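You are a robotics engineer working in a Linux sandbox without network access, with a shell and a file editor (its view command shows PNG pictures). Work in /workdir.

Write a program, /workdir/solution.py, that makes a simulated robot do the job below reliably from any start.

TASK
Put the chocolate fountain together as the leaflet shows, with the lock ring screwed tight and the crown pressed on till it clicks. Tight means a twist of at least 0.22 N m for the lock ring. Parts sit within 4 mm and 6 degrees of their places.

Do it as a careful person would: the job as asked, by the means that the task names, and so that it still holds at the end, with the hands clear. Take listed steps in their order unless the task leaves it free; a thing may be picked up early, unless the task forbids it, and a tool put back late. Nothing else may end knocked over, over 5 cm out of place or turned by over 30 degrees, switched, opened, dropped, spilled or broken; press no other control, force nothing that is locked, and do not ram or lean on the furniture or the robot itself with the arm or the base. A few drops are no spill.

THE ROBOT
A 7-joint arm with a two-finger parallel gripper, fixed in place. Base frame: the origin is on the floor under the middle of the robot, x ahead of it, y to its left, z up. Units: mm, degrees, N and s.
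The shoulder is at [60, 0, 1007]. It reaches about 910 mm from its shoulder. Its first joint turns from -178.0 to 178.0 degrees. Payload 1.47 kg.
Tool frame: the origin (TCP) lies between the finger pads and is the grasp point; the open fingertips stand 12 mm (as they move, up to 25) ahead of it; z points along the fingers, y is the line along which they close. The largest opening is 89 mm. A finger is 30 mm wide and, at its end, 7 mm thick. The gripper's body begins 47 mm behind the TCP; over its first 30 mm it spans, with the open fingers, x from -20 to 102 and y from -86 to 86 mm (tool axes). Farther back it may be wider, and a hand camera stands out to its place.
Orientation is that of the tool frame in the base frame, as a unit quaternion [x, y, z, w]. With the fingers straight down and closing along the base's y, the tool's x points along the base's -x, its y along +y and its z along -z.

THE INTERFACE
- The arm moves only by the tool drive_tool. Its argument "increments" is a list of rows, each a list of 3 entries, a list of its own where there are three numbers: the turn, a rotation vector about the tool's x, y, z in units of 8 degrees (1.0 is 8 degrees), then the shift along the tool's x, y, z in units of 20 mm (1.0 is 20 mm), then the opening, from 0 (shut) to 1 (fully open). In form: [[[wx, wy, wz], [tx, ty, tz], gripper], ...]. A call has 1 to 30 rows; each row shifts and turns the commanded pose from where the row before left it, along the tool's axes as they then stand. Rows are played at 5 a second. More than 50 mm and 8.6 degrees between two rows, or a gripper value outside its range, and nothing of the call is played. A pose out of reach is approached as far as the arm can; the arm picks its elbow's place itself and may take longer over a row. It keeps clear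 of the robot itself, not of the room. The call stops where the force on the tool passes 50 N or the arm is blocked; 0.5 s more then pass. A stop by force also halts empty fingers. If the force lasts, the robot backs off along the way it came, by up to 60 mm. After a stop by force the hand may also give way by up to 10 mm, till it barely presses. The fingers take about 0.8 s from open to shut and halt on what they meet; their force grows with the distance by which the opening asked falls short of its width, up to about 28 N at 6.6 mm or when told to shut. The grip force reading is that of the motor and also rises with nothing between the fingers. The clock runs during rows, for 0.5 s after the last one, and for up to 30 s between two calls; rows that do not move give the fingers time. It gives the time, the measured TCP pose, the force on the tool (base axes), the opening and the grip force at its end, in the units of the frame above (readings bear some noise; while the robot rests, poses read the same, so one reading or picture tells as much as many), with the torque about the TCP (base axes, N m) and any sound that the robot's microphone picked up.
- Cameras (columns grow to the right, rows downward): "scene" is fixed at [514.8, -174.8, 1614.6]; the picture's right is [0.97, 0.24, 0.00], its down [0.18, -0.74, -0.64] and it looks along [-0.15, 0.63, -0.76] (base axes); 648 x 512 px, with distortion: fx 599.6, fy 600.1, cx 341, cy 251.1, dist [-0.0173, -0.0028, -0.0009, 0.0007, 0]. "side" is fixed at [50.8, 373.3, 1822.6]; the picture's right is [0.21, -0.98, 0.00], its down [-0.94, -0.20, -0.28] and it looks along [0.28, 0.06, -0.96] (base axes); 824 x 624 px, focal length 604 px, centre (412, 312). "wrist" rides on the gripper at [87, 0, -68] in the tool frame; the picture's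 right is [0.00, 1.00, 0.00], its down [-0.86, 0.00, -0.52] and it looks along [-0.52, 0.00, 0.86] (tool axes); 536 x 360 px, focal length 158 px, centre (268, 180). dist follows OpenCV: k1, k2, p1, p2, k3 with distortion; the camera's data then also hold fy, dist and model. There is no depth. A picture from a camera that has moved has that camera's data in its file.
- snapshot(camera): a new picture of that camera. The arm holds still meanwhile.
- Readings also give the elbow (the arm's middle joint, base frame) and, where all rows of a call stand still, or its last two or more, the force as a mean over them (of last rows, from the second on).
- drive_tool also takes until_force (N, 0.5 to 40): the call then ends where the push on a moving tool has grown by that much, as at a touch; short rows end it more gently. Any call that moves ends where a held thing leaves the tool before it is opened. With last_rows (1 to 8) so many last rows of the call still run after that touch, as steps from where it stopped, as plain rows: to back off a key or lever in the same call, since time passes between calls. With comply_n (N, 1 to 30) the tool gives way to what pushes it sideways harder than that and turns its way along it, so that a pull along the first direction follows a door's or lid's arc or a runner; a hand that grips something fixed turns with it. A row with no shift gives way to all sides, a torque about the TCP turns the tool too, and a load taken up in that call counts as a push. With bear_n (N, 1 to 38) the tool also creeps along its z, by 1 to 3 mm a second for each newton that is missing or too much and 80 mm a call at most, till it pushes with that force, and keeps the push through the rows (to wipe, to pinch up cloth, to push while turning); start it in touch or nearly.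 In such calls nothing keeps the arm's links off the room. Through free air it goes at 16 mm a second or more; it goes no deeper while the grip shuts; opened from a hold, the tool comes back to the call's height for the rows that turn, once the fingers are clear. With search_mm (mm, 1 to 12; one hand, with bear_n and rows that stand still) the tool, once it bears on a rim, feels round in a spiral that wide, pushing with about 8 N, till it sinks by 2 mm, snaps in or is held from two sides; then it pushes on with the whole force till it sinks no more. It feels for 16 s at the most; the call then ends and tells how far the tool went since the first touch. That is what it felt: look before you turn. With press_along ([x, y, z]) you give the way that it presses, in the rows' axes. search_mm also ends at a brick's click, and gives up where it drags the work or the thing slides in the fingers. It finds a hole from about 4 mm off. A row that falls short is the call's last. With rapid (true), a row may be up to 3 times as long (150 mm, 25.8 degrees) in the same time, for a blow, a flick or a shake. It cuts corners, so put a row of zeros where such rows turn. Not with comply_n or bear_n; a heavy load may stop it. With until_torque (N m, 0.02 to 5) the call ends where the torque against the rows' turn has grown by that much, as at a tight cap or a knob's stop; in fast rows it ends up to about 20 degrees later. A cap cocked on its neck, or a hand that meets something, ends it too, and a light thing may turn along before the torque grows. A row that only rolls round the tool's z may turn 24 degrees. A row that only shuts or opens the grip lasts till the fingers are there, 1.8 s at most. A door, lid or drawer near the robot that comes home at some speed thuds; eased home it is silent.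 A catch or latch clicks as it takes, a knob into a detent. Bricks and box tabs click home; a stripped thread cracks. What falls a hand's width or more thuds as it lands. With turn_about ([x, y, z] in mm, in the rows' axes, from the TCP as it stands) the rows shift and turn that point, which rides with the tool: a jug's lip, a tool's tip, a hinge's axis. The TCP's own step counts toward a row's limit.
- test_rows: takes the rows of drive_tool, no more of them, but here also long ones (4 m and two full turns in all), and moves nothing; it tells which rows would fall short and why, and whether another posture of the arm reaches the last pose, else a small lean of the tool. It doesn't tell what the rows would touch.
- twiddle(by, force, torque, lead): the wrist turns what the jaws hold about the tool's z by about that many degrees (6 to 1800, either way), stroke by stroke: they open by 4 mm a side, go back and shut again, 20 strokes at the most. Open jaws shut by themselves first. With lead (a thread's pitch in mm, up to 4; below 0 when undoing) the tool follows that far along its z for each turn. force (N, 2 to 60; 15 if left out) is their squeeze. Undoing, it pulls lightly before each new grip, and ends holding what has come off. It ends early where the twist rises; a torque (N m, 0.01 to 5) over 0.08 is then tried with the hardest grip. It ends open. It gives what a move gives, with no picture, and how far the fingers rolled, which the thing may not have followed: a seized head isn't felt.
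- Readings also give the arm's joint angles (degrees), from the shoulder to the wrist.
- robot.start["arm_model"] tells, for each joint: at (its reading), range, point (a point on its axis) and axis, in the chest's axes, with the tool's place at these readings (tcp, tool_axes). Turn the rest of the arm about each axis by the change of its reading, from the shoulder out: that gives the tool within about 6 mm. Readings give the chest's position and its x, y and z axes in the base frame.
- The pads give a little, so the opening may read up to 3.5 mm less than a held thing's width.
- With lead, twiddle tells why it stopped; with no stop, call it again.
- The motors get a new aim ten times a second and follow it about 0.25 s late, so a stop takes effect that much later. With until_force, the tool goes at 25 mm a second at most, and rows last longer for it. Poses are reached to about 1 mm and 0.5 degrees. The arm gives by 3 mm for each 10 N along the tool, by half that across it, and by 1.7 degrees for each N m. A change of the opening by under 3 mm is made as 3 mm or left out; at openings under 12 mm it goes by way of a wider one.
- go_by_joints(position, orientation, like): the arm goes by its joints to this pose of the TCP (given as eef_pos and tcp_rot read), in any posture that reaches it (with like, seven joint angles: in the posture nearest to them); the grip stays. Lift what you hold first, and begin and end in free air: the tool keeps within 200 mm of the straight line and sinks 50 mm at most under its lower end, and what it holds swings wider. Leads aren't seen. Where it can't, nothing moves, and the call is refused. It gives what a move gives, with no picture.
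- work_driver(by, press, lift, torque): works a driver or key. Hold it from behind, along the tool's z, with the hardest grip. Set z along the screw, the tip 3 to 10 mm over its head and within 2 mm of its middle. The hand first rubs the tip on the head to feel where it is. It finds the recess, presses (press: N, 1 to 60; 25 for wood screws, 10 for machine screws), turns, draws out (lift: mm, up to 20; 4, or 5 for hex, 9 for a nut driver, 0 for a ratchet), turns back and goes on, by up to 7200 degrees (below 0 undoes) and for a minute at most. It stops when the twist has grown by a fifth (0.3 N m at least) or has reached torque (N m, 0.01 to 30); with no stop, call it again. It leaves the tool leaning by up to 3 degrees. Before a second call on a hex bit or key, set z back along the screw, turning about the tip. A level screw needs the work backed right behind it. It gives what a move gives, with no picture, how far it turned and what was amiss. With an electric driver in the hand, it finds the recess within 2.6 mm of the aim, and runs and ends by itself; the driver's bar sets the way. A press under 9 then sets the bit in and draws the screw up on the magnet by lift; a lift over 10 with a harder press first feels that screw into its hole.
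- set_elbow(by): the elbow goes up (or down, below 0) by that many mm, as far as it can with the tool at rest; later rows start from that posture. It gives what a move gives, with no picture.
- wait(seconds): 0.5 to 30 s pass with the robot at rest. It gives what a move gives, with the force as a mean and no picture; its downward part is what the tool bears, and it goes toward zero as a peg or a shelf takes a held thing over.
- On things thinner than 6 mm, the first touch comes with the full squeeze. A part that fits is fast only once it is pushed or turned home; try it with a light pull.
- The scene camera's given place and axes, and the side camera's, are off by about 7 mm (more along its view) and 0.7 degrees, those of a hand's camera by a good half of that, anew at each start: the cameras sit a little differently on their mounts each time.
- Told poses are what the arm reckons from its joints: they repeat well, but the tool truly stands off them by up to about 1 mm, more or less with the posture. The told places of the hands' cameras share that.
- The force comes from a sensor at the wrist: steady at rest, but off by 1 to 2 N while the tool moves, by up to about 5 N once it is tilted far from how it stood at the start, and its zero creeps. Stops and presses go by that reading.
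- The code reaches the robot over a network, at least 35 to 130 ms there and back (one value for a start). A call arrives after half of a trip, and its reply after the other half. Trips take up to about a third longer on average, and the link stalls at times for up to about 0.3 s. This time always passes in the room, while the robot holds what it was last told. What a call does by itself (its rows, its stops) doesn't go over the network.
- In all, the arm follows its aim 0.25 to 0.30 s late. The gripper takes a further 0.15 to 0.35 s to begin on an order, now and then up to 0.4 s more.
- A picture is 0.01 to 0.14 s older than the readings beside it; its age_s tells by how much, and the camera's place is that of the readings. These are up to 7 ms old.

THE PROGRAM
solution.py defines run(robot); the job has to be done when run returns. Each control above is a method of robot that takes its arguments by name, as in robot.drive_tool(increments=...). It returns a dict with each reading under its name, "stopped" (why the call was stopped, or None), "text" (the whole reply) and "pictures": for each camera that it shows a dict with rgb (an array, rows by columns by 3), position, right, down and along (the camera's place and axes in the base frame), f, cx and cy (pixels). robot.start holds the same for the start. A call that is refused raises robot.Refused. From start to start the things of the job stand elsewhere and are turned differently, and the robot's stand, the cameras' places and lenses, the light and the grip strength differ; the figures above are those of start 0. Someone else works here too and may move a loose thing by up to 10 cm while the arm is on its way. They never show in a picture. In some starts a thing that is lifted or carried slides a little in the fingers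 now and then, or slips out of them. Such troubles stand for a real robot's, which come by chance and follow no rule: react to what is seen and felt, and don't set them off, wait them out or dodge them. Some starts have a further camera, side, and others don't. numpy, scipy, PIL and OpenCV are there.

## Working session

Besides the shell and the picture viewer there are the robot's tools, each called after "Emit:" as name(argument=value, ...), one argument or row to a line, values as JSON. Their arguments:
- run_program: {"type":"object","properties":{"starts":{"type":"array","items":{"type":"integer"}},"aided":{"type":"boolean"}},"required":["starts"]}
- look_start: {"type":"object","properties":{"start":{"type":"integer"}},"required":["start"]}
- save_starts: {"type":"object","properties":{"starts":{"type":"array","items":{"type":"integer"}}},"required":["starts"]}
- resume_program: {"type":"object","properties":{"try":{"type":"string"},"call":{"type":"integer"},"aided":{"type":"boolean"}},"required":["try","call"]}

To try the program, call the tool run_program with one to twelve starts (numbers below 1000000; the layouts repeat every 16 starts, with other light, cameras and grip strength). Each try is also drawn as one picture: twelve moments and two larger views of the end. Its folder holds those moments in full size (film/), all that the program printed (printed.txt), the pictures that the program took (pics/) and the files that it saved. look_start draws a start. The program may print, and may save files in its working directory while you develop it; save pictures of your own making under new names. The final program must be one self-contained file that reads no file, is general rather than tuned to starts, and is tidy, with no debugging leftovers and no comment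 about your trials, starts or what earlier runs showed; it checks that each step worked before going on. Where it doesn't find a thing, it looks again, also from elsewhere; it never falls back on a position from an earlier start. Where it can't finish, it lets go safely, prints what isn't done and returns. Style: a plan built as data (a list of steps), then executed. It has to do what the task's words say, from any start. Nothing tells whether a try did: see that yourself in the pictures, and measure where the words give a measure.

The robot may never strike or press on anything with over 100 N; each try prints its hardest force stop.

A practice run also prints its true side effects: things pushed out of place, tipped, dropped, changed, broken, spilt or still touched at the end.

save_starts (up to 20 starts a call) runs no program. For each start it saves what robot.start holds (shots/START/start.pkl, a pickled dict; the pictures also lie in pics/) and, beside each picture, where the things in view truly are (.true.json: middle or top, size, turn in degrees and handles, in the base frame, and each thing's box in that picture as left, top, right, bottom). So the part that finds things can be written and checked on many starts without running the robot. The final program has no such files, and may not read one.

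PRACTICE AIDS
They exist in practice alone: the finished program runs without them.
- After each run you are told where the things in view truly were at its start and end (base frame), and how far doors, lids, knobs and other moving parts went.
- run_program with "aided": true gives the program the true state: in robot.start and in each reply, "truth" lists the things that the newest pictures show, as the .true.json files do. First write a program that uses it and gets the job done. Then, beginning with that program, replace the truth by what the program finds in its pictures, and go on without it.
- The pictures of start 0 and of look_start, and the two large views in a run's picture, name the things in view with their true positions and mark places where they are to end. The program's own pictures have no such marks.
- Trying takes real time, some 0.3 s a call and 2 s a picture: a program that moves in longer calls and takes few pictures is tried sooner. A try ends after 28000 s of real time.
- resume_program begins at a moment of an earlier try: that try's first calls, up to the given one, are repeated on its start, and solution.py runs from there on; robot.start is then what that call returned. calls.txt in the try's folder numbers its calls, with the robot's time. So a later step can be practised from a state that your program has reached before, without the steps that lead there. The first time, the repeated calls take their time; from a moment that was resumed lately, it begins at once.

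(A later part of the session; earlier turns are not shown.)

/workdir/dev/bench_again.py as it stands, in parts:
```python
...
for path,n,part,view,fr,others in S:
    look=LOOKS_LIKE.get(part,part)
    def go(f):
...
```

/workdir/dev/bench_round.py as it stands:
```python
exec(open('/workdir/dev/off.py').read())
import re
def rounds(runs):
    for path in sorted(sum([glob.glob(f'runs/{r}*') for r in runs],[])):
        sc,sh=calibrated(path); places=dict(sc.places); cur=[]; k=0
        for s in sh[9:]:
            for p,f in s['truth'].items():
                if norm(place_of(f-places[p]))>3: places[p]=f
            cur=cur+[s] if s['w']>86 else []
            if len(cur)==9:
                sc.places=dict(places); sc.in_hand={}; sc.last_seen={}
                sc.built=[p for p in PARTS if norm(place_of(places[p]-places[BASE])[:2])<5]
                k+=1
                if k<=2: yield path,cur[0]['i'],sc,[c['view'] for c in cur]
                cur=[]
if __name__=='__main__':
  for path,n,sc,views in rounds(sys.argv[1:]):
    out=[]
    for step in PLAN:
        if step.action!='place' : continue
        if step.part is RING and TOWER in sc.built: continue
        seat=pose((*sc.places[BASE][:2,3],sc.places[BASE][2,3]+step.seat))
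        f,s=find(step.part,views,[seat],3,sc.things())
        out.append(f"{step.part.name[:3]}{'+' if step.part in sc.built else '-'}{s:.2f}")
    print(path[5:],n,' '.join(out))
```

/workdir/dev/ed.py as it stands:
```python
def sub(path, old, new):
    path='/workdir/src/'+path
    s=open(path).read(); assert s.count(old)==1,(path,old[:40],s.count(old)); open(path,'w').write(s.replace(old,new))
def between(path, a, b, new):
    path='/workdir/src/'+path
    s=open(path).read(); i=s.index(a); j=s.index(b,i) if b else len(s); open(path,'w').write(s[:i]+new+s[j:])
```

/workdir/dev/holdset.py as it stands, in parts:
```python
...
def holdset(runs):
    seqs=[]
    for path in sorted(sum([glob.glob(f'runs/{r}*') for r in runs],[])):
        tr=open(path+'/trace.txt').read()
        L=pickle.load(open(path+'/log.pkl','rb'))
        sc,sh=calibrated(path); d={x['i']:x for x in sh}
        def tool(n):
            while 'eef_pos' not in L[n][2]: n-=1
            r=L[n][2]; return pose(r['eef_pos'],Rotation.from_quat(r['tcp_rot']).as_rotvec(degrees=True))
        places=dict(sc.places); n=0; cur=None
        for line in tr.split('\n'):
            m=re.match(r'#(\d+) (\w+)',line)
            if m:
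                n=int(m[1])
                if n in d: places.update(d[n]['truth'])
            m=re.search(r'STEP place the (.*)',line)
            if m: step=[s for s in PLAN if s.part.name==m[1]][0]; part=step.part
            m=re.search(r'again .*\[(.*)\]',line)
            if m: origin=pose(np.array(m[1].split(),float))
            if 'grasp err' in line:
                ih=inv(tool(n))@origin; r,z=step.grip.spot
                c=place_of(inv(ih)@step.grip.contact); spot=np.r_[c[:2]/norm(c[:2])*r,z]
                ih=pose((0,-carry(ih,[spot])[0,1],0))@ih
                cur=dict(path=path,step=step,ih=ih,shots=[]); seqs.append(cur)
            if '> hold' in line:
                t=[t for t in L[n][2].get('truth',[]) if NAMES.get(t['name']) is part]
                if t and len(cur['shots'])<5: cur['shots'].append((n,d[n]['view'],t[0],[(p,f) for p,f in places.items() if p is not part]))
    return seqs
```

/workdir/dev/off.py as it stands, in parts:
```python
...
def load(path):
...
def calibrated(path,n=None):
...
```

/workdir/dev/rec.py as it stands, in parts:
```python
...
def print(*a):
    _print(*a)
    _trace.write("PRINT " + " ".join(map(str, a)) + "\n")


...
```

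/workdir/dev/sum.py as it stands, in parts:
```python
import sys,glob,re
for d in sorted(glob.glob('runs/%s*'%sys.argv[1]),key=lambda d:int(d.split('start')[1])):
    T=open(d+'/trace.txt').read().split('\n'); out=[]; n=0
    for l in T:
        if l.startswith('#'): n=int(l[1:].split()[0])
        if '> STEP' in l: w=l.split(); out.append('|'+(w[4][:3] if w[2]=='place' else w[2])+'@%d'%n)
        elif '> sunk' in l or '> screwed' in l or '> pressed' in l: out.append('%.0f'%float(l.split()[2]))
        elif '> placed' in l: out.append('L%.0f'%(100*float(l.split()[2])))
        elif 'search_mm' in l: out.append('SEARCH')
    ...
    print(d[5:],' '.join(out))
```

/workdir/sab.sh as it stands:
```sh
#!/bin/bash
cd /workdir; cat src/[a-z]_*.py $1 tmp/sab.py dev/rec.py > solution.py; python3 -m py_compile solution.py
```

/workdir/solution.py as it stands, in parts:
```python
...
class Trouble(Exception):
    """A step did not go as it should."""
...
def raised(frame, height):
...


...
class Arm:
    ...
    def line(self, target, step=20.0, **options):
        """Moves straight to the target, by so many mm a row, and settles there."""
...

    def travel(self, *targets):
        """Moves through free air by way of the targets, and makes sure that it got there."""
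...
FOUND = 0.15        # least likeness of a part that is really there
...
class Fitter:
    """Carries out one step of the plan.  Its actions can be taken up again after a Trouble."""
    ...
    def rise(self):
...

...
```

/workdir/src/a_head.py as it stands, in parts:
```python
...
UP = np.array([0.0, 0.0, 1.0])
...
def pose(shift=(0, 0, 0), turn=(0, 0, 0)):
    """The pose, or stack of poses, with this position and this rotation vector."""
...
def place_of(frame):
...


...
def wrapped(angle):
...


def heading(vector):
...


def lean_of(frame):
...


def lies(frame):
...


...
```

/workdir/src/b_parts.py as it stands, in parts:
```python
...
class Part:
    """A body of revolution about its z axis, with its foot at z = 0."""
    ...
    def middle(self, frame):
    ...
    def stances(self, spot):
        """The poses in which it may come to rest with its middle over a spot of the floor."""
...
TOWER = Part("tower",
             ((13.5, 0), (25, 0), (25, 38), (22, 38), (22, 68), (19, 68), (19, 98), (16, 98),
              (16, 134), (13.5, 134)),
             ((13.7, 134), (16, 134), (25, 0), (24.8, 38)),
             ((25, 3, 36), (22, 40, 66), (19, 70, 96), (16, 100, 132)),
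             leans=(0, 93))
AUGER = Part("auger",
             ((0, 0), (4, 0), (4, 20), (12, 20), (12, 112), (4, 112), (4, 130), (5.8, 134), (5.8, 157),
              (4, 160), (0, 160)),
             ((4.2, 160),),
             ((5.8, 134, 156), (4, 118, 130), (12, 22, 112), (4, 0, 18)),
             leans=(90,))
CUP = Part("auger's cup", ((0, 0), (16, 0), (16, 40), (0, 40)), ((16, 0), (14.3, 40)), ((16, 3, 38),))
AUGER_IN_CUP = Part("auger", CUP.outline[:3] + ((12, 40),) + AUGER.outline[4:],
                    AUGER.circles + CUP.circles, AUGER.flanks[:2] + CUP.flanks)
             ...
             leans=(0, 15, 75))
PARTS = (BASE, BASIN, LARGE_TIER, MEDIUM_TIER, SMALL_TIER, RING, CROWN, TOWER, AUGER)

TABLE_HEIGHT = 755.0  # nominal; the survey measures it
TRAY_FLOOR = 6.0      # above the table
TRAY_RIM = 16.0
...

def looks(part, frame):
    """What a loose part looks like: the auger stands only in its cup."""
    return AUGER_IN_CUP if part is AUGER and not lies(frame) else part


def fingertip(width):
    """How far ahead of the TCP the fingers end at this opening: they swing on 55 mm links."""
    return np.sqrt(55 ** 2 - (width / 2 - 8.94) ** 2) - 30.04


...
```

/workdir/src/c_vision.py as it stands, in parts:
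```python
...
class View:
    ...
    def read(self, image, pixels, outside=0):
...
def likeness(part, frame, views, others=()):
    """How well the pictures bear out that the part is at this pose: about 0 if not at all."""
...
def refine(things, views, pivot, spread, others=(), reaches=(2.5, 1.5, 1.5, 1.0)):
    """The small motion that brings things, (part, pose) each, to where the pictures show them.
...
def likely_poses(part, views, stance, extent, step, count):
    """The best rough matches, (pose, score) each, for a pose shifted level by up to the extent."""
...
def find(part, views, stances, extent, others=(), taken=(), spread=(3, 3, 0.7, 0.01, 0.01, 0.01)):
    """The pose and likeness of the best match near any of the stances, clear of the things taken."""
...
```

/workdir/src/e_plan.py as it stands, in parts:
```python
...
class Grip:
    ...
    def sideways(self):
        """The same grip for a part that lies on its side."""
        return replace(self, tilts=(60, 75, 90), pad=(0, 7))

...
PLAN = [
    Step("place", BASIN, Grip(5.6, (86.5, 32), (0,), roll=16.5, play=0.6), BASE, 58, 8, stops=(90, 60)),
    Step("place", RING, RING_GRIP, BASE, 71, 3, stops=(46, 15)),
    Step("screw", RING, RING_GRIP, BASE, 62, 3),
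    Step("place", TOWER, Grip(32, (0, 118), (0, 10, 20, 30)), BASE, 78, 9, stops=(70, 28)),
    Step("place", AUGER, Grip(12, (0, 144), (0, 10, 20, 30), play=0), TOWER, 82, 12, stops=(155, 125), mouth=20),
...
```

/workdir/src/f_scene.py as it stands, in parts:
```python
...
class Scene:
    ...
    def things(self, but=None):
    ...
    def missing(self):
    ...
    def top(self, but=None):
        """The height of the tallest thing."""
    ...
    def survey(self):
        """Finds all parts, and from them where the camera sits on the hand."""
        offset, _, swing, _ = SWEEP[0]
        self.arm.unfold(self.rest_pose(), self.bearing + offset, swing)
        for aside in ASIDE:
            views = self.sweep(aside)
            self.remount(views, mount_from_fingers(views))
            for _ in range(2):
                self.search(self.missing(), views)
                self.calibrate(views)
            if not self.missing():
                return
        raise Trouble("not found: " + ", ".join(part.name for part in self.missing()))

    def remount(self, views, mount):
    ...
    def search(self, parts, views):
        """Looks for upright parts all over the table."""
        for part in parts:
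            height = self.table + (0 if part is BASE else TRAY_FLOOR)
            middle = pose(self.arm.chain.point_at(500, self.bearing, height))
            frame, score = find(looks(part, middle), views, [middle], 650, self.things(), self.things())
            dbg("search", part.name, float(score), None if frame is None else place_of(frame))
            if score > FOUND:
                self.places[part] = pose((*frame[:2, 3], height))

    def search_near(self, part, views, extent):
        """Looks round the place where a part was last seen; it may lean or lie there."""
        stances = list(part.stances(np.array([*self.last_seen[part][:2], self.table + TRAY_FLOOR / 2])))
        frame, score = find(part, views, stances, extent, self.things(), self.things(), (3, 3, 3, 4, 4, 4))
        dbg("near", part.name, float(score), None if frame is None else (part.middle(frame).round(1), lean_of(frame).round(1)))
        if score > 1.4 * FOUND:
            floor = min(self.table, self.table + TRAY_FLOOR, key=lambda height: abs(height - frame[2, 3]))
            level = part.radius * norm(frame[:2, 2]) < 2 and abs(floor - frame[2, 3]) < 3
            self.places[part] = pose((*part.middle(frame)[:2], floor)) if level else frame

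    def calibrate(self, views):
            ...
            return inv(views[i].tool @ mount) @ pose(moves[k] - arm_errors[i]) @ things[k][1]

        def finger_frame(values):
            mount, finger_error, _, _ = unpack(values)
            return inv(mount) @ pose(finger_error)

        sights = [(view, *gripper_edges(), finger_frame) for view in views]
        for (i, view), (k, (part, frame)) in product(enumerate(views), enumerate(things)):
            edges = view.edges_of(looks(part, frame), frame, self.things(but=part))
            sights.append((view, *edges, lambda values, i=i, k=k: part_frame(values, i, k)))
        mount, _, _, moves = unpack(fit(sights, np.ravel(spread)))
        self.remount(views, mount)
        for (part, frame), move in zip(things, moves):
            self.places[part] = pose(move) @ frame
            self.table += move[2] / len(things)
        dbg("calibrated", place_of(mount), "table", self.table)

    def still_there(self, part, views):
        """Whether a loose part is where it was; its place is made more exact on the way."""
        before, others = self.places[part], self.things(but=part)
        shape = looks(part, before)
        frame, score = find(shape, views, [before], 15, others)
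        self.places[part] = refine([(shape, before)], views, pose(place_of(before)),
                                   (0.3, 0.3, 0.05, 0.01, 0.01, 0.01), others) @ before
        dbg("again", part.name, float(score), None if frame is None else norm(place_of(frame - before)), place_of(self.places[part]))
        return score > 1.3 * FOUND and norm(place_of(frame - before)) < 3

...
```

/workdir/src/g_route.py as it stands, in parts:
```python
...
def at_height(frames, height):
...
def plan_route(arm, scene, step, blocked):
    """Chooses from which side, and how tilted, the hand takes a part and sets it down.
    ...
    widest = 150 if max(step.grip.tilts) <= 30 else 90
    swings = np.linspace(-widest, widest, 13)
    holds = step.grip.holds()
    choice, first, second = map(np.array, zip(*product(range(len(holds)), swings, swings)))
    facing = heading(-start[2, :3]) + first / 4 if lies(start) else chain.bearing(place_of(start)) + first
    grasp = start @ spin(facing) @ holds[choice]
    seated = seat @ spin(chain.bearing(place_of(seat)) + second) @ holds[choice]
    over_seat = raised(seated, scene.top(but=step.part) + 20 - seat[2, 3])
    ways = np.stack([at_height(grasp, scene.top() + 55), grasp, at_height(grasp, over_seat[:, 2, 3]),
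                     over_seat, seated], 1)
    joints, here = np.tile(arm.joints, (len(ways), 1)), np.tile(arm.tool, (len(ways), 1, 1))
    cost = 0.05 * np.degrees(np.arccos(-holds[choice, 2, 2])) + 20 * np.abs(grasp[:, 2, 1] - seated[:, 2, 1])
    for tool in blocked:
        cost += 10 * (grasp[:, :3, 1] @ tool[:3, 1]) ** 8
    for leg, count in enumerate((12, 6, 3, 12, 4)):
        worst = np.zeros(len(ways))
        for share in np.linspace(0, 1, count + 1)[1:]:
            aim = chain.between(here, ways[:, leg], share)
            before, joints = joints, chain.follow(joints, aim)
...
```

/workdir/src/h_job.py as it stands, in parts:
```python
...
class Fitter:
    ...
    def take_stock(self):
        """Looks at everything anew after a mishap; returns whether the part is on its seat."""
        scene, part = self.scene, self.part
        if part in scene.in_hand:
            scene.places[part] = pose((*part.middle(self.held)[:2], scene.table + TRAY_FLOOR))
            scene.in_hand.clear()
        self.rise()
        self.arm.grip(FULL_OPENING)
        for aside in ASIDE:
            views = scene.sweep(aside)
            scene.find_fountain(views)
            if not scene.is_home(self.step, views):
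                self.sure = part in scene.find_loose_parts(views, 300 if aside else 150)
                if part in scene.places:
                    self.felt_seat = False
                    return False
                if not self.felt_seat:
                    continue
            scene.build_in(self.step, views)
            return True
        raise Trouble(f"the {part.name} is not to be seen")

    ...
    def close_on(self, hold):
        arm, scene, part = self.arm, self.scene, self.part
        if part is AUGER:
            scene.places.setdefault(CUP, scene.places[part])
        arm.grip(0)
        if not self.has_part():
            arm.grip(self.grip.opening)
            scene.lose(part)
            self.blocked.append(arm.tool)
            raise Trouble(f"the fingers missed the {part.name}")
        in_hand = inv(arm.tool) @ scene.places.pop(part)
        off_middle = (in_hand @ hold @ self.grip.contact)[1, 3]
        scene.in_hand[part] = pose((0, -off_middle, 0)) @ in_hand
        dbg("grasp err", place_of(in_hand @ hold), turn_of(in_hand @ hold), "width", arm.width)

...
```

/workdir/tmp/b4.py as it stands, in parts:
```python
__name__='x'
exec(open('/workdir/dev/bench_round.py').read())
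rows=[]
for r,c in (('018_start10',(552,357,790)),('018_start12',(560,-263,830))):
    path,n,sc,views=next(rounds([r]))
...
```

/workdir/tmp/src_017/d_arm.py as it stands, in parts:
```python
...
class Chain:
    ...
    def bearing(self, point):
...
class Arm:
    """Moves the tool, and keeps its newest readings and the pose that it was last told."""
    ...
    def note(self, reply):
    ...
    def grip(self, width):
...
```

View /workdir/tmp/a.png

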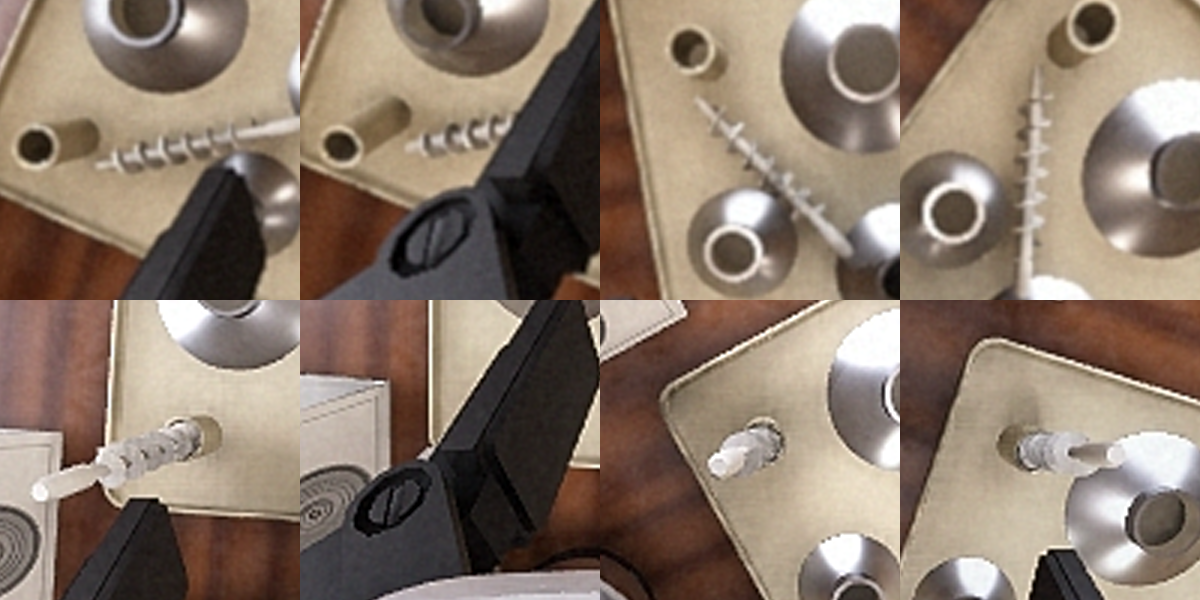

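```bash
cd /workdir && cat > tmp/b5.py <<'EOF'
__name__='x'
exec(open('/workdir/dev/bench_round.py').read())
A1=replace(AUGER,leans=(0,5,10))
A2=replace(AUGER,leans=(0,5,10),flanks=((5.8,134,156),(4,116,130),(11.3,42,112)),circles=((4.2,160),(11.5,112)))
A3=replace(AUGER,leans=(0,5,10),flanks=((5.5,132,158),(4,116,130)))
for path,n,sc,views in rounds(['018_start1','018_start8','016_start0','016_start4','016_start6']):
    L=pickle.load(open(path+'/log.pkl','rb'))
    t=[t for k in range(n,n+17,2) for t in L[k][2]['truth'] if t['name']=='auger'][-1]
    cup=calibrated(path)[0].places[AUGER]
    oth=sc.things(but=AUGER)+[(CUP,cup)]
    out=[]
    for A in (A1,A2,A3):
        f,s=find(A,views,list(A.stances(place_of(cup)-3*UP)),150,oth,oth[:-1],(3,3,3,4,4,4))
        out.append(f"{s:.2f} l{lean_of(f):.0f} {(A.middle(f)-t['centre']).round(0)}" if f is not None else '-')
    print(path[5:],n,t['tilt'],' | '.join(out),flush=True)
EOF
python3 tmp/b5.py
```

```text
016_start4 154 0 0.29 l0 [-1.  0.  0.] | 0.31 l1 [-0.  2.  1.] | 0.45 l0 [-1.  0.  0.]
018_start10 153 90 0.16 l13 [152. 186.  65.] | 0.03 l9 [155. 184.  65.] | 0.19 l10 [142. 189.  65.]
018_start10 176 90 0.14 l9 [154. 187.  65.] | 0.03 l6 [122. 220.  65.] | 0.18 l10 [142. 189.  65.]
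018_start12 150 10 0.26 l10 [1. 0. 2.] | 0.23 l10 [ 1. -0.  2.] | 0.41 l8 [1. 5. 1.]
018_start12 184 10 0.26 l10 [ 1. -1.  1.] | 0.23 l10 [ 1. -0.  1.] | 0.39 l8 [1. 4. 1.]
018_start13 153 1 0.27 l0 [1. 1. 0.] | 0.29 l2 [3. 2. 1.] | 0.50 l0 [1. 2. 0.]
018_start13 187 1 0.28 l1 [1. 0. 0.] | 0.32 l1 [2. 1. 1.] | 0.50 l1 [-0.  2.  0.]
018_start8 40 0 0.32 l0 [-0.  0.  0.] | 0.31 l1 [0. 1. 0.] | 0.47 l1 [-1.  1.  0.]
018_start8 101 0 0.33 l1 [ 1.  1. -0.] | 0.29 l1 [-1.  0. -0.] | 0.48 l2 [-2.  2. -1.]
```

```bash
cd /workdir && cat > tmp/b6.py <<'EOF'
__name__='x'
exec(open('/workdir/dev/bench_round.py').read())
path,n,sc,views=next(rounds(['018_start10']))
sc0,sh=calibrated(path); old=[s['view'] for s in sh[:9]]
cup=sc0.places[AUGER]; oth=sc.things(but=AUGER)+[(CUP,cup)]
for rs,rk in ((4,5.8),(3.5,5.8)):
    A=Part('a',((0,0),(2,0),(rs,14),(rs,130),(rk,134),(rk,157),(4,160),(0,160)),((4.2,160),(2,0)),((rs,10,130),(rk,133,158)),(90,))
    rough=[m for st in A.stances(place_of(cup)) for m in likely_poses(A,views,st,170,3.0,25)]
    rough=sorted([(f,s,likeness(A,f,views,oth)-max(0,likeness(A,f,old,oth))) for f,s in rough],key=lambda m:-m[2])[:12]
    for f,s,d in rough[:8]:
        f=refine([(A,f)],views,pose(A.middle(f)),(3,3,1,3,3,4),oth)@f
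        print(rs,A.middle(f).round(0),f[:3,2],'%.2f %.2f new %.2f old %.2f'%(s,d,likeness(A,f,views,oth),likeness(A,f,old,oth)))
EOF
time python3 tmp/b6.py
```

```text
4 [533. 308. 766.] [-0.28 -0.96 -0.03] 0.08 0.13 new 0.14 old -0.06
4 [530. 298. 766.] [-0.28 -0.96 -0.03] 0.06 0.13 new 0.15 old -0.07
4 [537. 323. 766.] [-0.29 -0.96 -0.03] 0.08 0.13 new 0.13 old -0.06
4 [525. 281. 765.] [-0.29 -0.96 -0.03] 0.03 0.11 new 0.13 old -0.07
4 [542. 338. 766.] [-0.28 -0.96 -0.03] 0.10 0.11 new 0.16 old -0.08
4 [529. 292. 768.] [ 0.24  0.97 -0.01] 0.05 0.11 new 0.14 old -0.07
4 [686. 408. 766.] [ 0.55 -0.83  0.  ] 0.28 0.10 new 0.35 old 0.27
4 [532. 310. 767.] [0.22 0.98 0.05] 0.07 0.10 new 0.13 old -0.05
3.5 [531. 298. 767.] [-0.27 -0.96 -0.03] 0.07 0.14 new 0.16 old -0.08
3.5 [537. 323. 767.] [-0.29 -0.96 -0.03] 0.09 0.14 new 0.15 old -0.06
3.5 [534. 308. 767.] [-0.27 -0.96 -0.02] 0.09 0.14 new 0.16 old -0.06
3.5 [649. 467. 766.] [-0.6  0.8  0. ] 0.22 0.14 new 0.30 old 0.14
3.5 [657. 456. 767.] [-0.61  0.79  0.04] 0.24 0.14 new 0.29 old 0.15
3.5 [526. 281. 766.] [-0.27 -0.96 -0.04] 0.04 0.13 new 0.14 old -0.07
3.5 [529. 292. 767.] [0.24 0.97 0.01] 0.06 0.13 new 0.14 old -0.07
3.5 [533. 308. 768.] [ 0.24  0.97 -0.02] 0.08 0.12 new 0.14 old -0.07
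real	1m23.685s
user	1m22.847s
sys	0m0.716s
```

```bash
cd /workdir && cat > tmp/b7.py <<'EOF'
__name__='x'
exec(open('/workdir/dev/bench_round.py').read())
path,n,sc,views=next(rounds(['017_start15']))
L=pickle.load(open(path+'/log.pkl','rb'))
class R: start=L[0][2]
arm=Arm(R); arm.note(L[n+15][2]); arm.reaches=lambda p:True
def dbg(*a): print(*a[2:5],round(a[5],1),a[6])
step=PLAN[3]; spot=place_of(sc.places[TOWER])+(40,0,0)
for st in list(TOWER.stances(spot))[1::3]:
    sc.places[TOWER]=st
    print(round(wrapped(heading(st[:3,2])-arm.chain.bearing(spot))),end=': ')
    plan_route(arm,sc,replace(step,grip=step.grip.sideways()),[])
EOF
time python3 tmp/b7.py
```

```text
-90: 0 90.0 -75.0 26.2 [105.  40. -35.  86. -42.  68. 110.]
-60: 2 90.0 -75.0 14.8 [116.  58. -47.  84. -53.  75. 123.]
-30: 2 90.0 90.0 310.1 [  30.   66.   12.   53.   68.  107. -119.]
0: 2 -60.0 90.0 1027.8 [  34.   65.    3.   53.   75.  110. -120.]
30: 2 -75.0 -90.0 380.3 [107.  75. -52.  56. -35.  93. 110.]
60: 2 -90.0 60.0 14.7 [  29.   36.    9.  102.   91.   82. -139.]
90: 2 -45.0 60.0 10.7 [  33.   36.    4.  102.   93.   84. -139.]
120: 0 -90.0 75.0 28.9 [  40.   35.    1.   85.   61.   79. -118.]
150: 0 -15.0 30.0 68.8 [  57.   12.   -4.  119.   99.   32. -120.]
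180: 0 30.0 -45.0 95.7 [ 81.  17.  -9. 113. -81.  46. 118.]
-150: 0 0.0 -30.0 63.1 [ 81.  13. -15. 119. -97.  29. 121.]
-120: 1 60.0 -75.0 68.7 [101.  43. -25.  85. -60.  78. 122.]
real	0m28.863s
user	0m28.674s
sys	0m0.180s
```

```bash
cd /workdir && python3 - <<'EOF'
exec(open('dev/ed.py').read())
sub('b_parts.py','''(4, 118, 130), (12, 22, 112), (4, 0, 18)),
             leans=(90,))''','''(4, 118, 130), (12, 40, 112)),
             leans=(0, 5, 10))''')
between('b_parts.py','def looks(','def fingertip(','')
sub('b_parts.py','''TOWER, AUGER)

''','''TOWER, AUGER)
AT_FIRST = {AUGER: AUGER_IN_CUP}  # what a part looks like before it has been touched

''')
sub('f_scene.py','looks(part, middle)','AT_FIRST.get(part, part)')
sub('f_scene.py','looks(part, frame)','AT_FIRST.get(part, part)')
sub('f_scene.py','''        shape = looks(part, before)
        frame, score = find(shape,''','''        frame, score = find(part,''')
sub('f_scene.py','refine([(shape, before)]','refine([(part, before)]')
sub('f_scene.py','''            if not self.missing():
                return
''','''            if not self.missing():
                self.places[CUP] = self.places[AUGER]
                return
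''')
sub('f_scene.py','self.things(), self.things(), (3, 3, 3, 4, 4, 4))','self.things(), self.things(but=CUP),\n                            spread=(3, 3, 3, 4, 4, 4))')
sub('f_scene.py','level = part.radius * norm','level = max(part.radius, part.height / 2) * norm')
sub('h_job.py','''        if part is AUGER:
            scene.places.setdefault(CUP, scene.places[part])
''','')
sub('h_job.py','''scene.places[part] = pose((*part.middle(self.held)[:2], scene.table + TRAY_FLOOR))''','''scene.last_seen[part] = part.middle(self.held)''')
sub('e_plan.py','tilts=(60, 75, 90)','tilts=(60, 75, 90, 105)')
sub('g_route.py','''    ways = np.stack([at_height(grasp, scene.top() + 55), grasp, at_height(grasp, over_seat[:, 2, 3]),
                     over_seat, seated], 1)
''','''    over_part = at_height(grasp, scene.top() + 55)
    lifted = over_part if lies(start) else at_height(grasp, over_seat[:, 2, 3])
    ways = np.stack([over_part, grasp, lifted, over_seat, seated], 1)
''')
EOF
sed -i 's/look=LOOKS_LIKE.get(part,part)/look=part; others=others+[(CUP,fr)]*(part is AUGER)\n    if part not in (AUGER,TOWER,RING): continue\n    ff,ss=find(part,[view],[fr],15,others); res.setdefault(part.name+"F",[]).append([ss,norm(place_of(ff-fr)) if ss else 99,0])/' dev/bench_again.py; python3 dev/bench_again.py 016 017; python3 tmp/b7.py
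```

```text
lock ringF   n 54 true [0.22 0.3  0.34 0.47] shift [0.51 1.52] false max [0.]
lock ring    n 52 true [0.23 0.3  0.34 0.47] shift [0.3  1.21] false max [ 0.51  0.2   0.15 -0.01 -0.   -0.01]
towerF       n 51 true [0.21 0.23 0.28 0.34] shift [1.06 3.39] false max [0.]
tower        n 51 true [0.17 0.21 0.25 0.31] shift [0.3  0.95] false max [ 0.28  0.14  0.09 -0.02  0.07  0.03]
augerF       n 54 true [0.03 0.16 0.22 0.3 ] shift [0.99 9.04] false max [0.]
auger        n 54 true [-0.01  0.11  0.19  0.25] shift [0.22 0.52] false max [0.28 0.19 0.05 0.16 0.11 0.13]
-90: 0 90.0 -75.0 26.1 [107.  40. -38.  87. -40.  67. 110.]
-60: 3 15.0 -75.0 9.3 [112.  65. -41.  80. -65.  86. 130.]
-30: 3 15.0 -75.0 9.9 [120.  73. -55.  82. -51.  77. 126.]
0: 3 0.0 -75.0 11.5 [126.  84. -70.  83. -34.  68. 118.]
30: 3 -15.0 60.0 10.2 [  24.   46.   14.   99.   96.   92. -145.]
60: 3 -15.0 60.0 9.3 [  28.   46.    9.   99.   99.   95. -145.]
90: 1 -30.0 75.0 8.4 [  29.   41.   11.   85.   67.   83. -124.]
120: 0 0.0 60.0 28.4 [  40.   25.    3.  101.   70.   63. -118.]
150: 0 0.0 45.0 67.7 [  51.   17.   -5.  113.   84.   49. -118.]
180: 0 60.0 -45.0 66.2 [ 97.  19. -27. 113. -76.  41. 116.]
-150: 0 -30.0 -30.0 55.4 [ 78.  12. -12. 119. -97.  29. 121.]
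-120: 1 0.0 -45.0 66.9 [ 97.  22. -22. 115. -95.  54. 135.]
```

```bash
cd /workdir && sed -i 's/and norm(place_of(frame - before)) < 3$/and norm(place_of(frame - before)) < 4.5/' src/f_scene.py && cat > tmp/s1.py <<'EOF'

SABOTAGE = {
    (398, 344): {"tower": (-40, 60, 38, 30), "crown": (-60, 70, 72, 25)},
    (323, 526): {"tower": (-60, 170, -38, 30), "medium tier": (90, 85, 0, 60)},
    (493, -66): {"auger": (-130, 50, 25, 45), "basin": (180, 62, 0, 60), "small tier": (100, 75, 0, 50)},
}
EOF
./sab.sh tmp/s1.py
```

```text
(no output)
```

Emit:
run_program(
  starts=[8,10,12],
  aided=true,
)

```text
start 8: the program ran to its end; ended at 759 s after 371 calls; force stops 0; side effects: none; picture: runs/019_start8/film.png
truly, at the start (base frame, mm): chocolate fountain base middle [398.0, 344.0, 804.0], turned -112.0 degrees; fountain basin middle [221.0, 611.0, 782.0], turned -142.0 degrees; fountain tower middle [98.0, 533.0, 828.0], turned -44.0 degrees; auger middle [635.0, 275.0, 841.0], turned -45.0 degrees; large fountain tier middle [700.0, 178.0, 777.0], turned -45.0 degrees; medium fountain tier middle [597.0, 61.0, 777.0], turned -45.0 degrees; small fountain tier middle [539.0, 173.0, 777.0], turned -45.0 degrees; lock ring middle [216.0, 419.0, 769.0], turned -44.0 degrees; fountain crown middle [157.0, 476.0, 774.0], turned -44.0 degrees; fountain basin tray middle [234.0, 555.0, 763.0], turned -44.0 degrees
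truly, at the end (base frame, mm): chocolate fountain base middle [403.0, 344.0, 804.0], turned -122.0 degrees; fountain basin middle [403.0, 344.0, 834.0], turned -156.0 degrees; fountain tower middle [403.0, 344.0, 900.0], turned -80.0 degrees; auger middle [403.0, 345.0, 917.0], turned 2.0 degrees; large fountain tier middle [403.0, 344.0, 869.0], turned 8.0 degrees; medium fountain tier middle [403.0, 343.0, 901.0], turned -13.0 degrees; small fountain tier middle [403.0, 343.0, 933.0], turned -34.0 degrees; lock ring middle [403.0, 344.0, 825.0], turned -85.0 degrees; fountain crown middle [403.0, 344.0, 970.0], turned -65.0 degrees; fountain tier tray middle [617.0, 152.0, 778.0], turned -45.0 degrees
lock ring tightened with 0.52 N m
trouble: sabotage tower
trouble: stopped in row 7: the held thing left the tool; the commanded pose is now the measured one
trouble: sabotage crown
the crown clicked
the fountain is put together

start 10: the program ran to its end; ended at 709 s after 371 calls; force stops 0; side effects: none; picture: runs/019_start10/film.png
truly, at the start (base frame, mm): chocolate fountain base middle [323.0, 526.0, 804.0], turned -179.0 degrees; fountain basin middle [137.0, 768.0, 782.0], turned -145.0 degrees; fountain tower middle [9.0, 677.0, 828.0], turned -45.0 degrees; auger middle [593.0, 423.0, 841.0], turned -53.0 degrees; large fountain tier middle [644.0, 318.0, 777.0], turned -53.0 degrees; medium fountain tier middle [526.0, 216.0, 777.0], turned -53.0 degrees; small fountain tier middle [484.0, 335.0, 777.0], turned -53.0 degrees; lock ring middle [125.0, 561.0, 769.0], turned -45.0 degrees; fountain crown middle [67.0, 619.0, 774.0], turned -45.0 degrees; fountain basin tray middle [145.0, 697.0, 763.0], turned -45.0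 degrees
truly, at the end (base frame, mm): chocolate fountain base middle [322.0, 525.0, 804.0], turned 179.0 degrees; fountain basin middle [322.0, 526.0, 834.0], turned 169.0 degrees; fountain tower middle [322.0, 525.0, 900.0], turned -50.0 degrees; auger middle [323.0, 526.0, 917.0], turned -25.0 degrees; large fountain tier middle [323.0, 526.0, 869.0], turned -3.0 degrees; medium fountain tier middle [322.0, 526.0, 901.0], turned -30.0 degrees; small fountain tier middle [322.0, 526.0, 933.0], turned -29.0 degrees; lock ring middle [322.0, 525.0, 825.0], turned -72.0 degrees; fountain crown middle [322.0, 525.0, 970.0], turned -70.0 degrees; fountain tier tray middle [558.0, 303.0, 778.0], turned -53.0 degrees
lock ring tightened with 0.57 N m
trouble: the tower is not where it was
trouble: sabotage tower
trouble: sabotage medium tier
the crown clicked
the fountain is put together

start 12: the program ran to its end; ended at 1190 s after 547 calls; force stops 0; side effects: none; picture: runs/019_start12/film.png
truly, at the start (base frame, mm): chocolate fountain base middle [493.0, -66.0, 804.0], turned 50.0 degrees; fountain basin middle [493.0, 276.0, 782.0], turned -86.0 degrees; fountain tower middle [324.0, 347.0, 828.0], turned -86.0 degrees; auger middle [554.0, -269.0, 841.0], turned -90.0 degrees; large fountain tier middle [532.0, -384.0, 777.0], turned -90.0 degrees; medium fountain tier middle [376.0, -394.0, 777.0], turned -90.0 degrees; small fountain tier middle [414.0, -274.0, 777.0], turned -90.0 degrees; lock ring middle [334.0, 183.0, 769.0], turned -86.0 degrees; fountain crown middle [329.0, 265.0, 774.0], turned -86.0 degrees; fountain tier tray middle [454.0, -344.0, 778.0], turned -90.0 degrees
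truly, at the end (base frame, mm): chocolate fountain base middle [493.0, -65.0, 804.0], turned 47.0 degrees; fountain basin middle [493.0, -65.0, 834.0], turned -108.0 degrees; fountain tower middle [493.0, -65.0, 900.0], turned -150.0 degrees; auger middle [475.0, -318.0, 772.0], turned -66.0 degrees; large fountain tier middle [532.0, -384.0, 777.0], turned -90.0 degrees; medium fountain tier middle [376.0, -394.0, 777.0], turned -90.0 degrees; small fountain tier middle [414.0, -274.0, 777.0], turned -90.0 degrees; lock ring middle [493.0, -65.0, 825.0], turned -107.0 degrees; fountain crown middle [324.0, 266.0, 774.0], turned -89.0 degrees; fountain tier tray middle [454.0, -344.0, 778.0], turned -90.0 degrees
trouble: sabotage basin
lock ring tightened with 0.46 N m
trouble: stopped in row 5: the held thing left the tool; the commanded pose is now the measured one
trouble: sabotage auger
trouble: the auger is not to be seen
trouble: the auger is not to be seen
trouble: the auger is not to be seen
trouble: the auger is not to be seen
trouble: the auger is not to be seen
trouble: the auger is not to be seen
not done: place the auger, place the large tier, place the medium tier, place the small tier, place the crown, press the crown
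```

```bash
cd /workdir && python3 dev/sum.py 019 | cut -c1-420; for s in 8 10; do grep  "> near" runs/019_start$s/trace.txt | sed 's/np.float64//; s/array//' | cut -c1-120; done; grep -n "'base'" runs/019_start8/trace.txt | cut -c1-100; grep "route\|hold" runs/019_start8/trace.txt | grep -A4 "route tower\|route crown" | cut -c1-130 | sed 's/  */ /g'
```

```text
019_start8 |bas@19 0 L52 |loc@43 -0 L34 |screw@67 0 |tow@108 [#125  sabotage tower] L3 [#154   7: the held thing left the tool] L3 -1 L40 |aug@198 1 L16 |lar@223 -0 L49 |med@250 0 L38 |sma@277 2 L32 |cro@301 [#318  sabotage crown] L2 1 L30 |press@362 2 <snap> 2
019_start10 |bas@19 1 L66 |loc@43 -0 L48 |screw@67 -0 |tow@111 [#117  the tower is not where it was] L0 [#154  sabotage tower] L0 -3 L23 |aug@197 1 L37 |lar@222 -1 L55 |med@249 [#266  sabotage medium tier] L0 -0 L28 |sma@313 1 L27 |cro@337 -0 L30 |press@361 2 2 <snap> 1
019_start12 |bas@19 [#36  sabotage basin] L0 1 L63 |loc@80 1 L52 |screw@104 0 |tow@144 [#154   5: the held thing left the tool] L0 -0 L41 |aug@198 [#215  sabotage auger] L0 L0 L0 [#270  the auger is not to be seen] L0 L0 L0 [#325  the auger is not to be seen] L0 L0 L0 [#380  the auger is not to be seen] L0 L0 L0 [#435  the auger is not to be seen] L0 L0 L0 [#490  the auger is not to be seen] L0 L0 L0 [#545  the auger
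   > near tower 0.32 (([ 89. , 536.1, 826.5]), (0.5))
   > near tower 0.33 (([ 94.7, 541. , 826.4]), (0.6))
   > near crown 0.51 (([197.4, 477. , 773.4]), (5.2))
   > near tower 0.3 (([248.3, 673.7, 827. ]), (0.5))
   > near medium tier 0.46 (([455.1, 251.8, 775.8]), (0.2))
   > near small tier 0.49 (([486.2, 341.8, 775.9]), (0.8))
156:#109 test every row is in reach {'base': ([397.0, 344.0], 755.0, -118.0, 0), 'basin': ([398.0, 3
481:#322 snap  {'base': ([403.0, 344.0], 755.0, -122.0, 0), 'basin': ([403.0, 344.0], 813.0, -156.0,
 > route tower 0 50.0 50.0 1.05 [ 24. 3. 21. 114. -1. 63. -49.]
 > hold [-0.08 -0.07 0.25] [-0.1 0.16 -0. ] 0.36 centre [ 99.76 535.21 872.45] lean 0.15
 > route tower 0 100.0 100.0 1.26 [ 32. 3. 13. 114. -1. 63. -99.]
 > route tower 0 100.0 100.0 1.28 [ 32. 3. 14. 114. -1. 63. -99.]
 > hold [0.01 0.03 0.13] [0.03 0.02 0. ] 0.47 centre [ 94.53 541.39 872.58] lean 0.04
 > hold [ 0. -0. -0.41] [ 0.03 -0.03 0. ] 0.46 centre [397.53 344.28 969.87] lean 0.21
 > hold [ 0.02 -0.02 -0.14] [ 0.03 -0.01 0. ] 0.49 centre [398.85 344.48 928.23] lean 0.24
 > hold [ 0.03 -0.01 0.13] [ 0.03 -0.03 0. ] 0.48 centre [398.21 345. 899.06] lean 0.27
--
 > route crown 0 100.0 100.0 1.4 [ 25. 2. 20. 110. -1. 68. -100.]
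 > hold [0.02 0.09 0.03] [ 0.03 0.05 -0. ] 0.45 centre [156.7 476.05 818.82] lean 0.05
 > route crown 0 100.0 100.0 1.46 [ 31. 2. 14. 110. -1. 68. -100.]
 > hold [0.02 0.06 0.02] [ 0.02 -0. 0. ] 0.3 centre [195.45 477.06 818.61] lean 5.15
 > hold [0.01 0.01 0.26] [ 0.01 -0.01 -0. ] 0.31 centre [ 403.47 344.67 1024.21] lean 0.47
 > hold [ 0.01 0.01 -0.02] [ 0.01 -0.01 -0. ] 0.29 centre [403.62 344.92 988.49] lean 0.32
 > hold [ 0. -0.02 0.58] [-0.02 -0.02 0. ] 0.29 centre [403.31 345.47 972.07] lean 0.29
```

```bash
cd /workdir && python3 - <<'EOF'
exec(open('dev/ed.py').read())
between('f_scene.py','''        if score > 1.4 * FOUND:''','    def calibrate','''        if score > 1.4 * FOUND:
            floors = [pose((*part.middle(frame)[:2], self.table + floor)) for floor in (0, TRAY_FLOOR)]
            upright, upright_score = find(part, views, floors, 4, self.things())
            dbg("upright", float(upright_score))
            self.places[part] = upright if upright_score > 0.8 * score else frame

''')
EOF
cat > tmp/s2.py <<'EOF'

ATTEMPTS = 30
_line_up = Fitter.line_up
_count = {}
REPEAT = {"auger": 14, "basin": 3, "lock ring": 3, "tower": 2, "large tier": 1, "medium tier": 1, "small tier": 1, "crown": 3}


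def _again(self, height):
    if _count.get(self.part, 0) < REPEAT[self.part.name]:
        _count[self.part] = _count.get(self.part, 0) + 1
        origin = self.route.grasp @ self.scene.in_hand[self.part]
        self.arm.travel(self.route.lifted)
        self.arm.line(raised(self.route.grasp, 45))
        self.arm.line(raised(self.route.grasp, -3), step=5, until_force=3)
        origin = self.held
        self.arm.grip(self.grip.opening)
        self.scene.in_hand.clear()
        self.scene.places[self.part] = pose((*origin[:2, 3], self.scene.table + TRAY_FLOOR))
        self.rise()
        self.route = None
        raise Trouble("repeat")
    return _line_up(self, height)


Fitter.line_up = _again
_p0 = print


def carry_out(robot, action):
    bad = 0
    for _ in range(ATTEMPTS):
        try:
            action()
            return True
        except (Trouble, robot.Refused) as trouble:
            if str(trouble) != "repeat":
                print("trouble:", str(trouble)[:45])
            if "not to be seen" in str(trouble) and "seat" not in str(trouble):
                break
    return False
EOF
cat src/[a-z]_*.py tmp/s2.py dev/rec.py > solution.py; python3 -m py_compile solution.py
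```

```text
(no output)
```

Emit:
run_program(
  starts=[1,4,8,12],
  aided=true,
)

```text
start 1: the program ran to its end; ended at 904 s after 415 calls; force stops 0; side effects: none; picture: runs/020_start1/film.png
truly, at the start (base frame, mm): chocolate fountain base middle [458.0, 88.0, 804.0], turned -42.0 degrees; fountain basin middle [501.0, 374.0, 782.0], turned -103.0 degrees; fountain tower middle [359.0, 491.0, 828.0], turned -103.0 degrees; auger middle [547.0, -132.0, 841.0], turned -96.0 degrees; large fountain tier middle [513.0, -244.0, 777.0], turned -96.0 degrees; medium fountain tier middle [357.0, -237.0, 777.0], turned -96.0 degrees; small fountain tier middle [408.0, -121.0, 777.0], turned -96.0 degrees; lock ring middle [322.0, 331.0, 769.0], turned -103.0 degrees; fountain crown middle [340.0, 411.0, 774.0], turned -103.0 degrees; fountain tier tray middle [440.0, -195.0, 778.0], turned -96.0 degrees; chocolate fountain leaflet middle [760.0, 100.0, 888.0], turned -90.0 degrees
truly, at the end (base frame, mm): chocolate fountain base middle [458.0, 88.0, 804.0], turned -42.0 degrees; fountain basin middle [457.0, 88.0, 834.0], turned -84.0 degrees; fountain tower middle [359.0, 491.0, 828.0], turned -103.0 degrees; auger middle [547.0, -132.0, 841.0], turned -96.0 degrees; large fountain tier middle [513.0, -244.0, 777.0], turned -96.0 degrees; medium fountain tier middle [357.0, -237.0, 777.0], turned -96.0 degrees; small fountain tier middle [408.0, -121.0, 777.0], turned -96.0 degrees; lock ring middle [458.0, 88.0, 825.0], turned -107.0 degrees; fountain crown middle [334.0, 418.0, 774.0], turned -112.0 degrees; fountain tier tray middle [440.0, -195.0, 778.0], turned -96.0 degrees
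trouble: the lock ring is not where it was
trouble: stopped in row 5: the held thing left the too
trouble: the fingers missed the lock ring
trouble: the fingers missed the lock ring
trouble: the fingers missed the lock ring
trouble: the fingers missed the lock ring
trouble: the fingers missed the lock ring
trouble: the fingers missed the lock ring
trouble: the fingers missed the lock ring
trouble: the fingers missed the lock ring
trouble: the fingers missed the lock ring
trouble: the fingers missed the lock ring
trouble: the fingers missed the lock ring
trouble: the fingers missed the lock ring
trouble: the fingers missed the lock ring
trouble: the fingers missed the lock ring
trouble: the fingers missed the lock ring
trouble: the fingers missed the lock ring
trouble: the fingers missed the lock ring
trouble: the fingers missed the lock ring
trouble: the fingers missed the lock ring
trouble: the fingers missed the lock ring
trouble: the fingers missed the lock ring
trouble: the fingers missed the lock ring
trouble: the fingers missed the lock ring
trouble: the fingers missed the lock ring
trouble: the fingers missed the lock ring
trouble: the fingers missed the lock ring
trouble: the fingers missed the lock ring
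trouble: the fingers missed the lock ring
trouble: the fingers missed the lock ring
trouble: the fingers missed the lock ring
not done: screw the lock ring, place the tower, place the auger, place the large tier, place the medium tier, place the small tier, place the crown, press the crown

start 4: the program ran to its end; ended at 1792 s after 953 calls; force stops 0; side effects: none; picture: runs/020_start4/film.png
truly, at the start (base frame, mm): chocolate fountain base middle [443.0, 514.0, 804.0], turned -67.0 degrees; fountain basin middle [240.0, 756.0, 782.0], turned -62.0 degrees; fountain tower middle [80.0, 677.0, 828.0], turned -45.0 degrees; auger middle [610.0, 430.0, 841.0], turned -41.0 degrees; large fountain tier middle [682.0, 338.0, 777.0], turned -41.0 degrees; medium fountain tier middle [587.0, 214.0, 777.0], turned -41.0 degrees; small fountain tier middle [522.0, 321.0, 777.0], turned -41.0 degrees; lock ring middle [196.0, 561.0, 769.0], turned -45.0 degrees; fountain crown middle [138.0, 619.0, 774.0], turned -45.0 degrees; fountain basin tray middle [216.0, 696.0, 763.0], turned -45.0 degrees
truly, at the end (base frame, mm): chocolate fountain base middle [443.0, 515.0, 804.0], turned -73.0 degrees; fountain basin middle [442.0, 515.0, 834.0], turned -113.0 degrees; fountain tower middle [443.0, 514.0, 900.0], turned -87.0 degrees; auger middle [443.0, 514.0, 917.0], turned -29.0 degrees; large fountain tier middle [443.0, 515.0, 869.0], turned 5.0 degrees; medium fountain tier middle [443.0, 515.0, 901.0], turned 1.0 degrees; small fountain tier middle [443.0, 515.0, 933.0], turned -11.0 degrees; lock ring middle [443.0, 515.0, 825.0], turned -79.0 degrees; fountain crown middle [443.0, 514.0, 970.0], turned -61.0 degrees; fountain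 tier tray middle [601.0, 306.0, 778.0], turned -41.0 degrees
lock ring tightened with 0.72 N m
trouble: stopped in row 5: the held thing left the too
trouble: the tower is not where it was
trouble: stopped in row 8: the held thing left the too
trouble: the small tier is not where it was
trouble: stopped in row 3: the held thing left the too
trouble: stopped in row 7: the held thing left the too
the crown clicked
the fountain is put together

start 8: the program ran to its end; ended at 1388 s after 686 calls; force stops 0; side effects: fountain medium on the floor; picture: runs/020_start8/film.png
truly, at the start (base frame, mm): chocolate fountain base middle [398.0, 344.0, 804.0], turned -112.0 degrees; fountain basin middle [221.0, 611.0, 782.0], turned -142.0 degrees; fountain tower middle [98.0, 533.0, 828.0], turned -44.0 degrees; auger middle [635.0, 275.0, 841.0], turned -45.0 degrees; large fountain tier middle [700.0, 178.0, 777.0], turned -45.0 degrees; medium fountain tier middle [597.0, 61.0, 777.0], turned -45.0 degrees; small fountain tier middle [539.0, 173.0, 777.0], turned -45.0 degrees; lock ring middle [216.0, 419.0, 769.0], turned -44.0 degrees; fountain crown middle [157.0, 476.0, 774.0], turned -44.0 degrees; fountain basin tray middle [234.0, 555.0, 763.0], turned -44.0 degrees
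truly, at the end (base frame, mm): chocolate fountain base middle [397.0, 344.0, 804.0], turned -115.0 degrees; fountain basin middle [397.0, 343.0, 834.0], turned -148.0 degrees; fountain tower middle [398.0, 344.0, 900.0], turned -87.0 degrees; auger middle [397.0, 344.0, 917.0], turned 7.0 degrees; large fountain tier middle [398.0, 344.0, 869.0], turned 11.0 degrees; medium fountain tier middle [63.0, -382.0, 16.0], turned -98.0 degrees; small fountain tier middle [539.0, 173.0, 777.0], turned -45.0 degrees; lock ring middle [398.0, 344.0, 825.0], turned -80.0 degrees; fountain crown middle [157.0, 476.0, 774.0], turned -44.0 degrees; fountain tier tray middle [617.0, 152.0, 778.0], turned -45.0 degrees
trouble: stopped in row 5: the held thing left the too
lock ring tightened with 0.45 N m
trouble: the medium tier is not where it was
trouble: the medium tier is not to be seen
not done: place the medium tier, place the small tier, place the crown, press the crown

start 12: the program ran to its end; ended at 866 s after 419 calls; force stops 0; side effects: none; picture: runs/020_start12/film.png
truly, at the start (base frame, mm): chocolate fountain base middle [493.0, -66.0, 804.0], turned 50.0 degrees; fountain basin middle [493.0, 276.0, 782.0], turned -86.0 degrees; fountain tower middle [324.0, 347.0, 828.0], turned -86.0 degrees; auger middle [554.0, -269.0, 841.0], turned -90.0 degrees; large fountain tier middle [532.0, -384.0, 777.0], turned -90.0 degrees; medium fountain tier middle [376.0, -394.0, 777.0], turned -90.0 degrees; small fountain tier middle [414.0, -274.0, 777.0], turned -90.0 degrees; lock ring middle [334.0, 183.0, 769.0], turned -86.0 degrees; fountain crown middle [329.0, 265.0, 774.0], turned -86.0 degrees; fountain tier tray middle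 [454.0, -344.0, 778.0], turned -90.0 degrees
truly, at the end (base frame, mm): chocolate fountain base middle [493.0, -65.0, 804.0], turned 48.0 degrees; fountain basin middle [493.0, -65.0, 834.0], turned -110.0 degrees; fountain tower middle [493.0, -65.0, 900.0], turned -151.0 degrees; auger middle [505.0, -169.0, 772.0], turned 134.0 degrees; large fountain tier middle [532.0, -384.0, 777.0], turned -90.0 degrees; medium fountain tier middle [376.0, -394.0, 777.0], turned -90.0 degrees; small fountain tier middle [414.0, -274.0, 777.0], turned -90.0 degrees; lock ring middle [492.0, -65.0, 825.0], turned -111.0 degrees; fountain crown middle [329.0, 265.0, 774.0], turned -86.0 degrees; fountain tier tray middle [454.0, -344.0, 778.0], turned -90.0 degrees
lock ring tightened with 0.45 N m
trouble: stopped in row 9: the held thing left the too
trouble: the auger is not to be seen
not done: place the auger, place the large tier, place the medium tier, place the small tier, place the crown, press the crown
```

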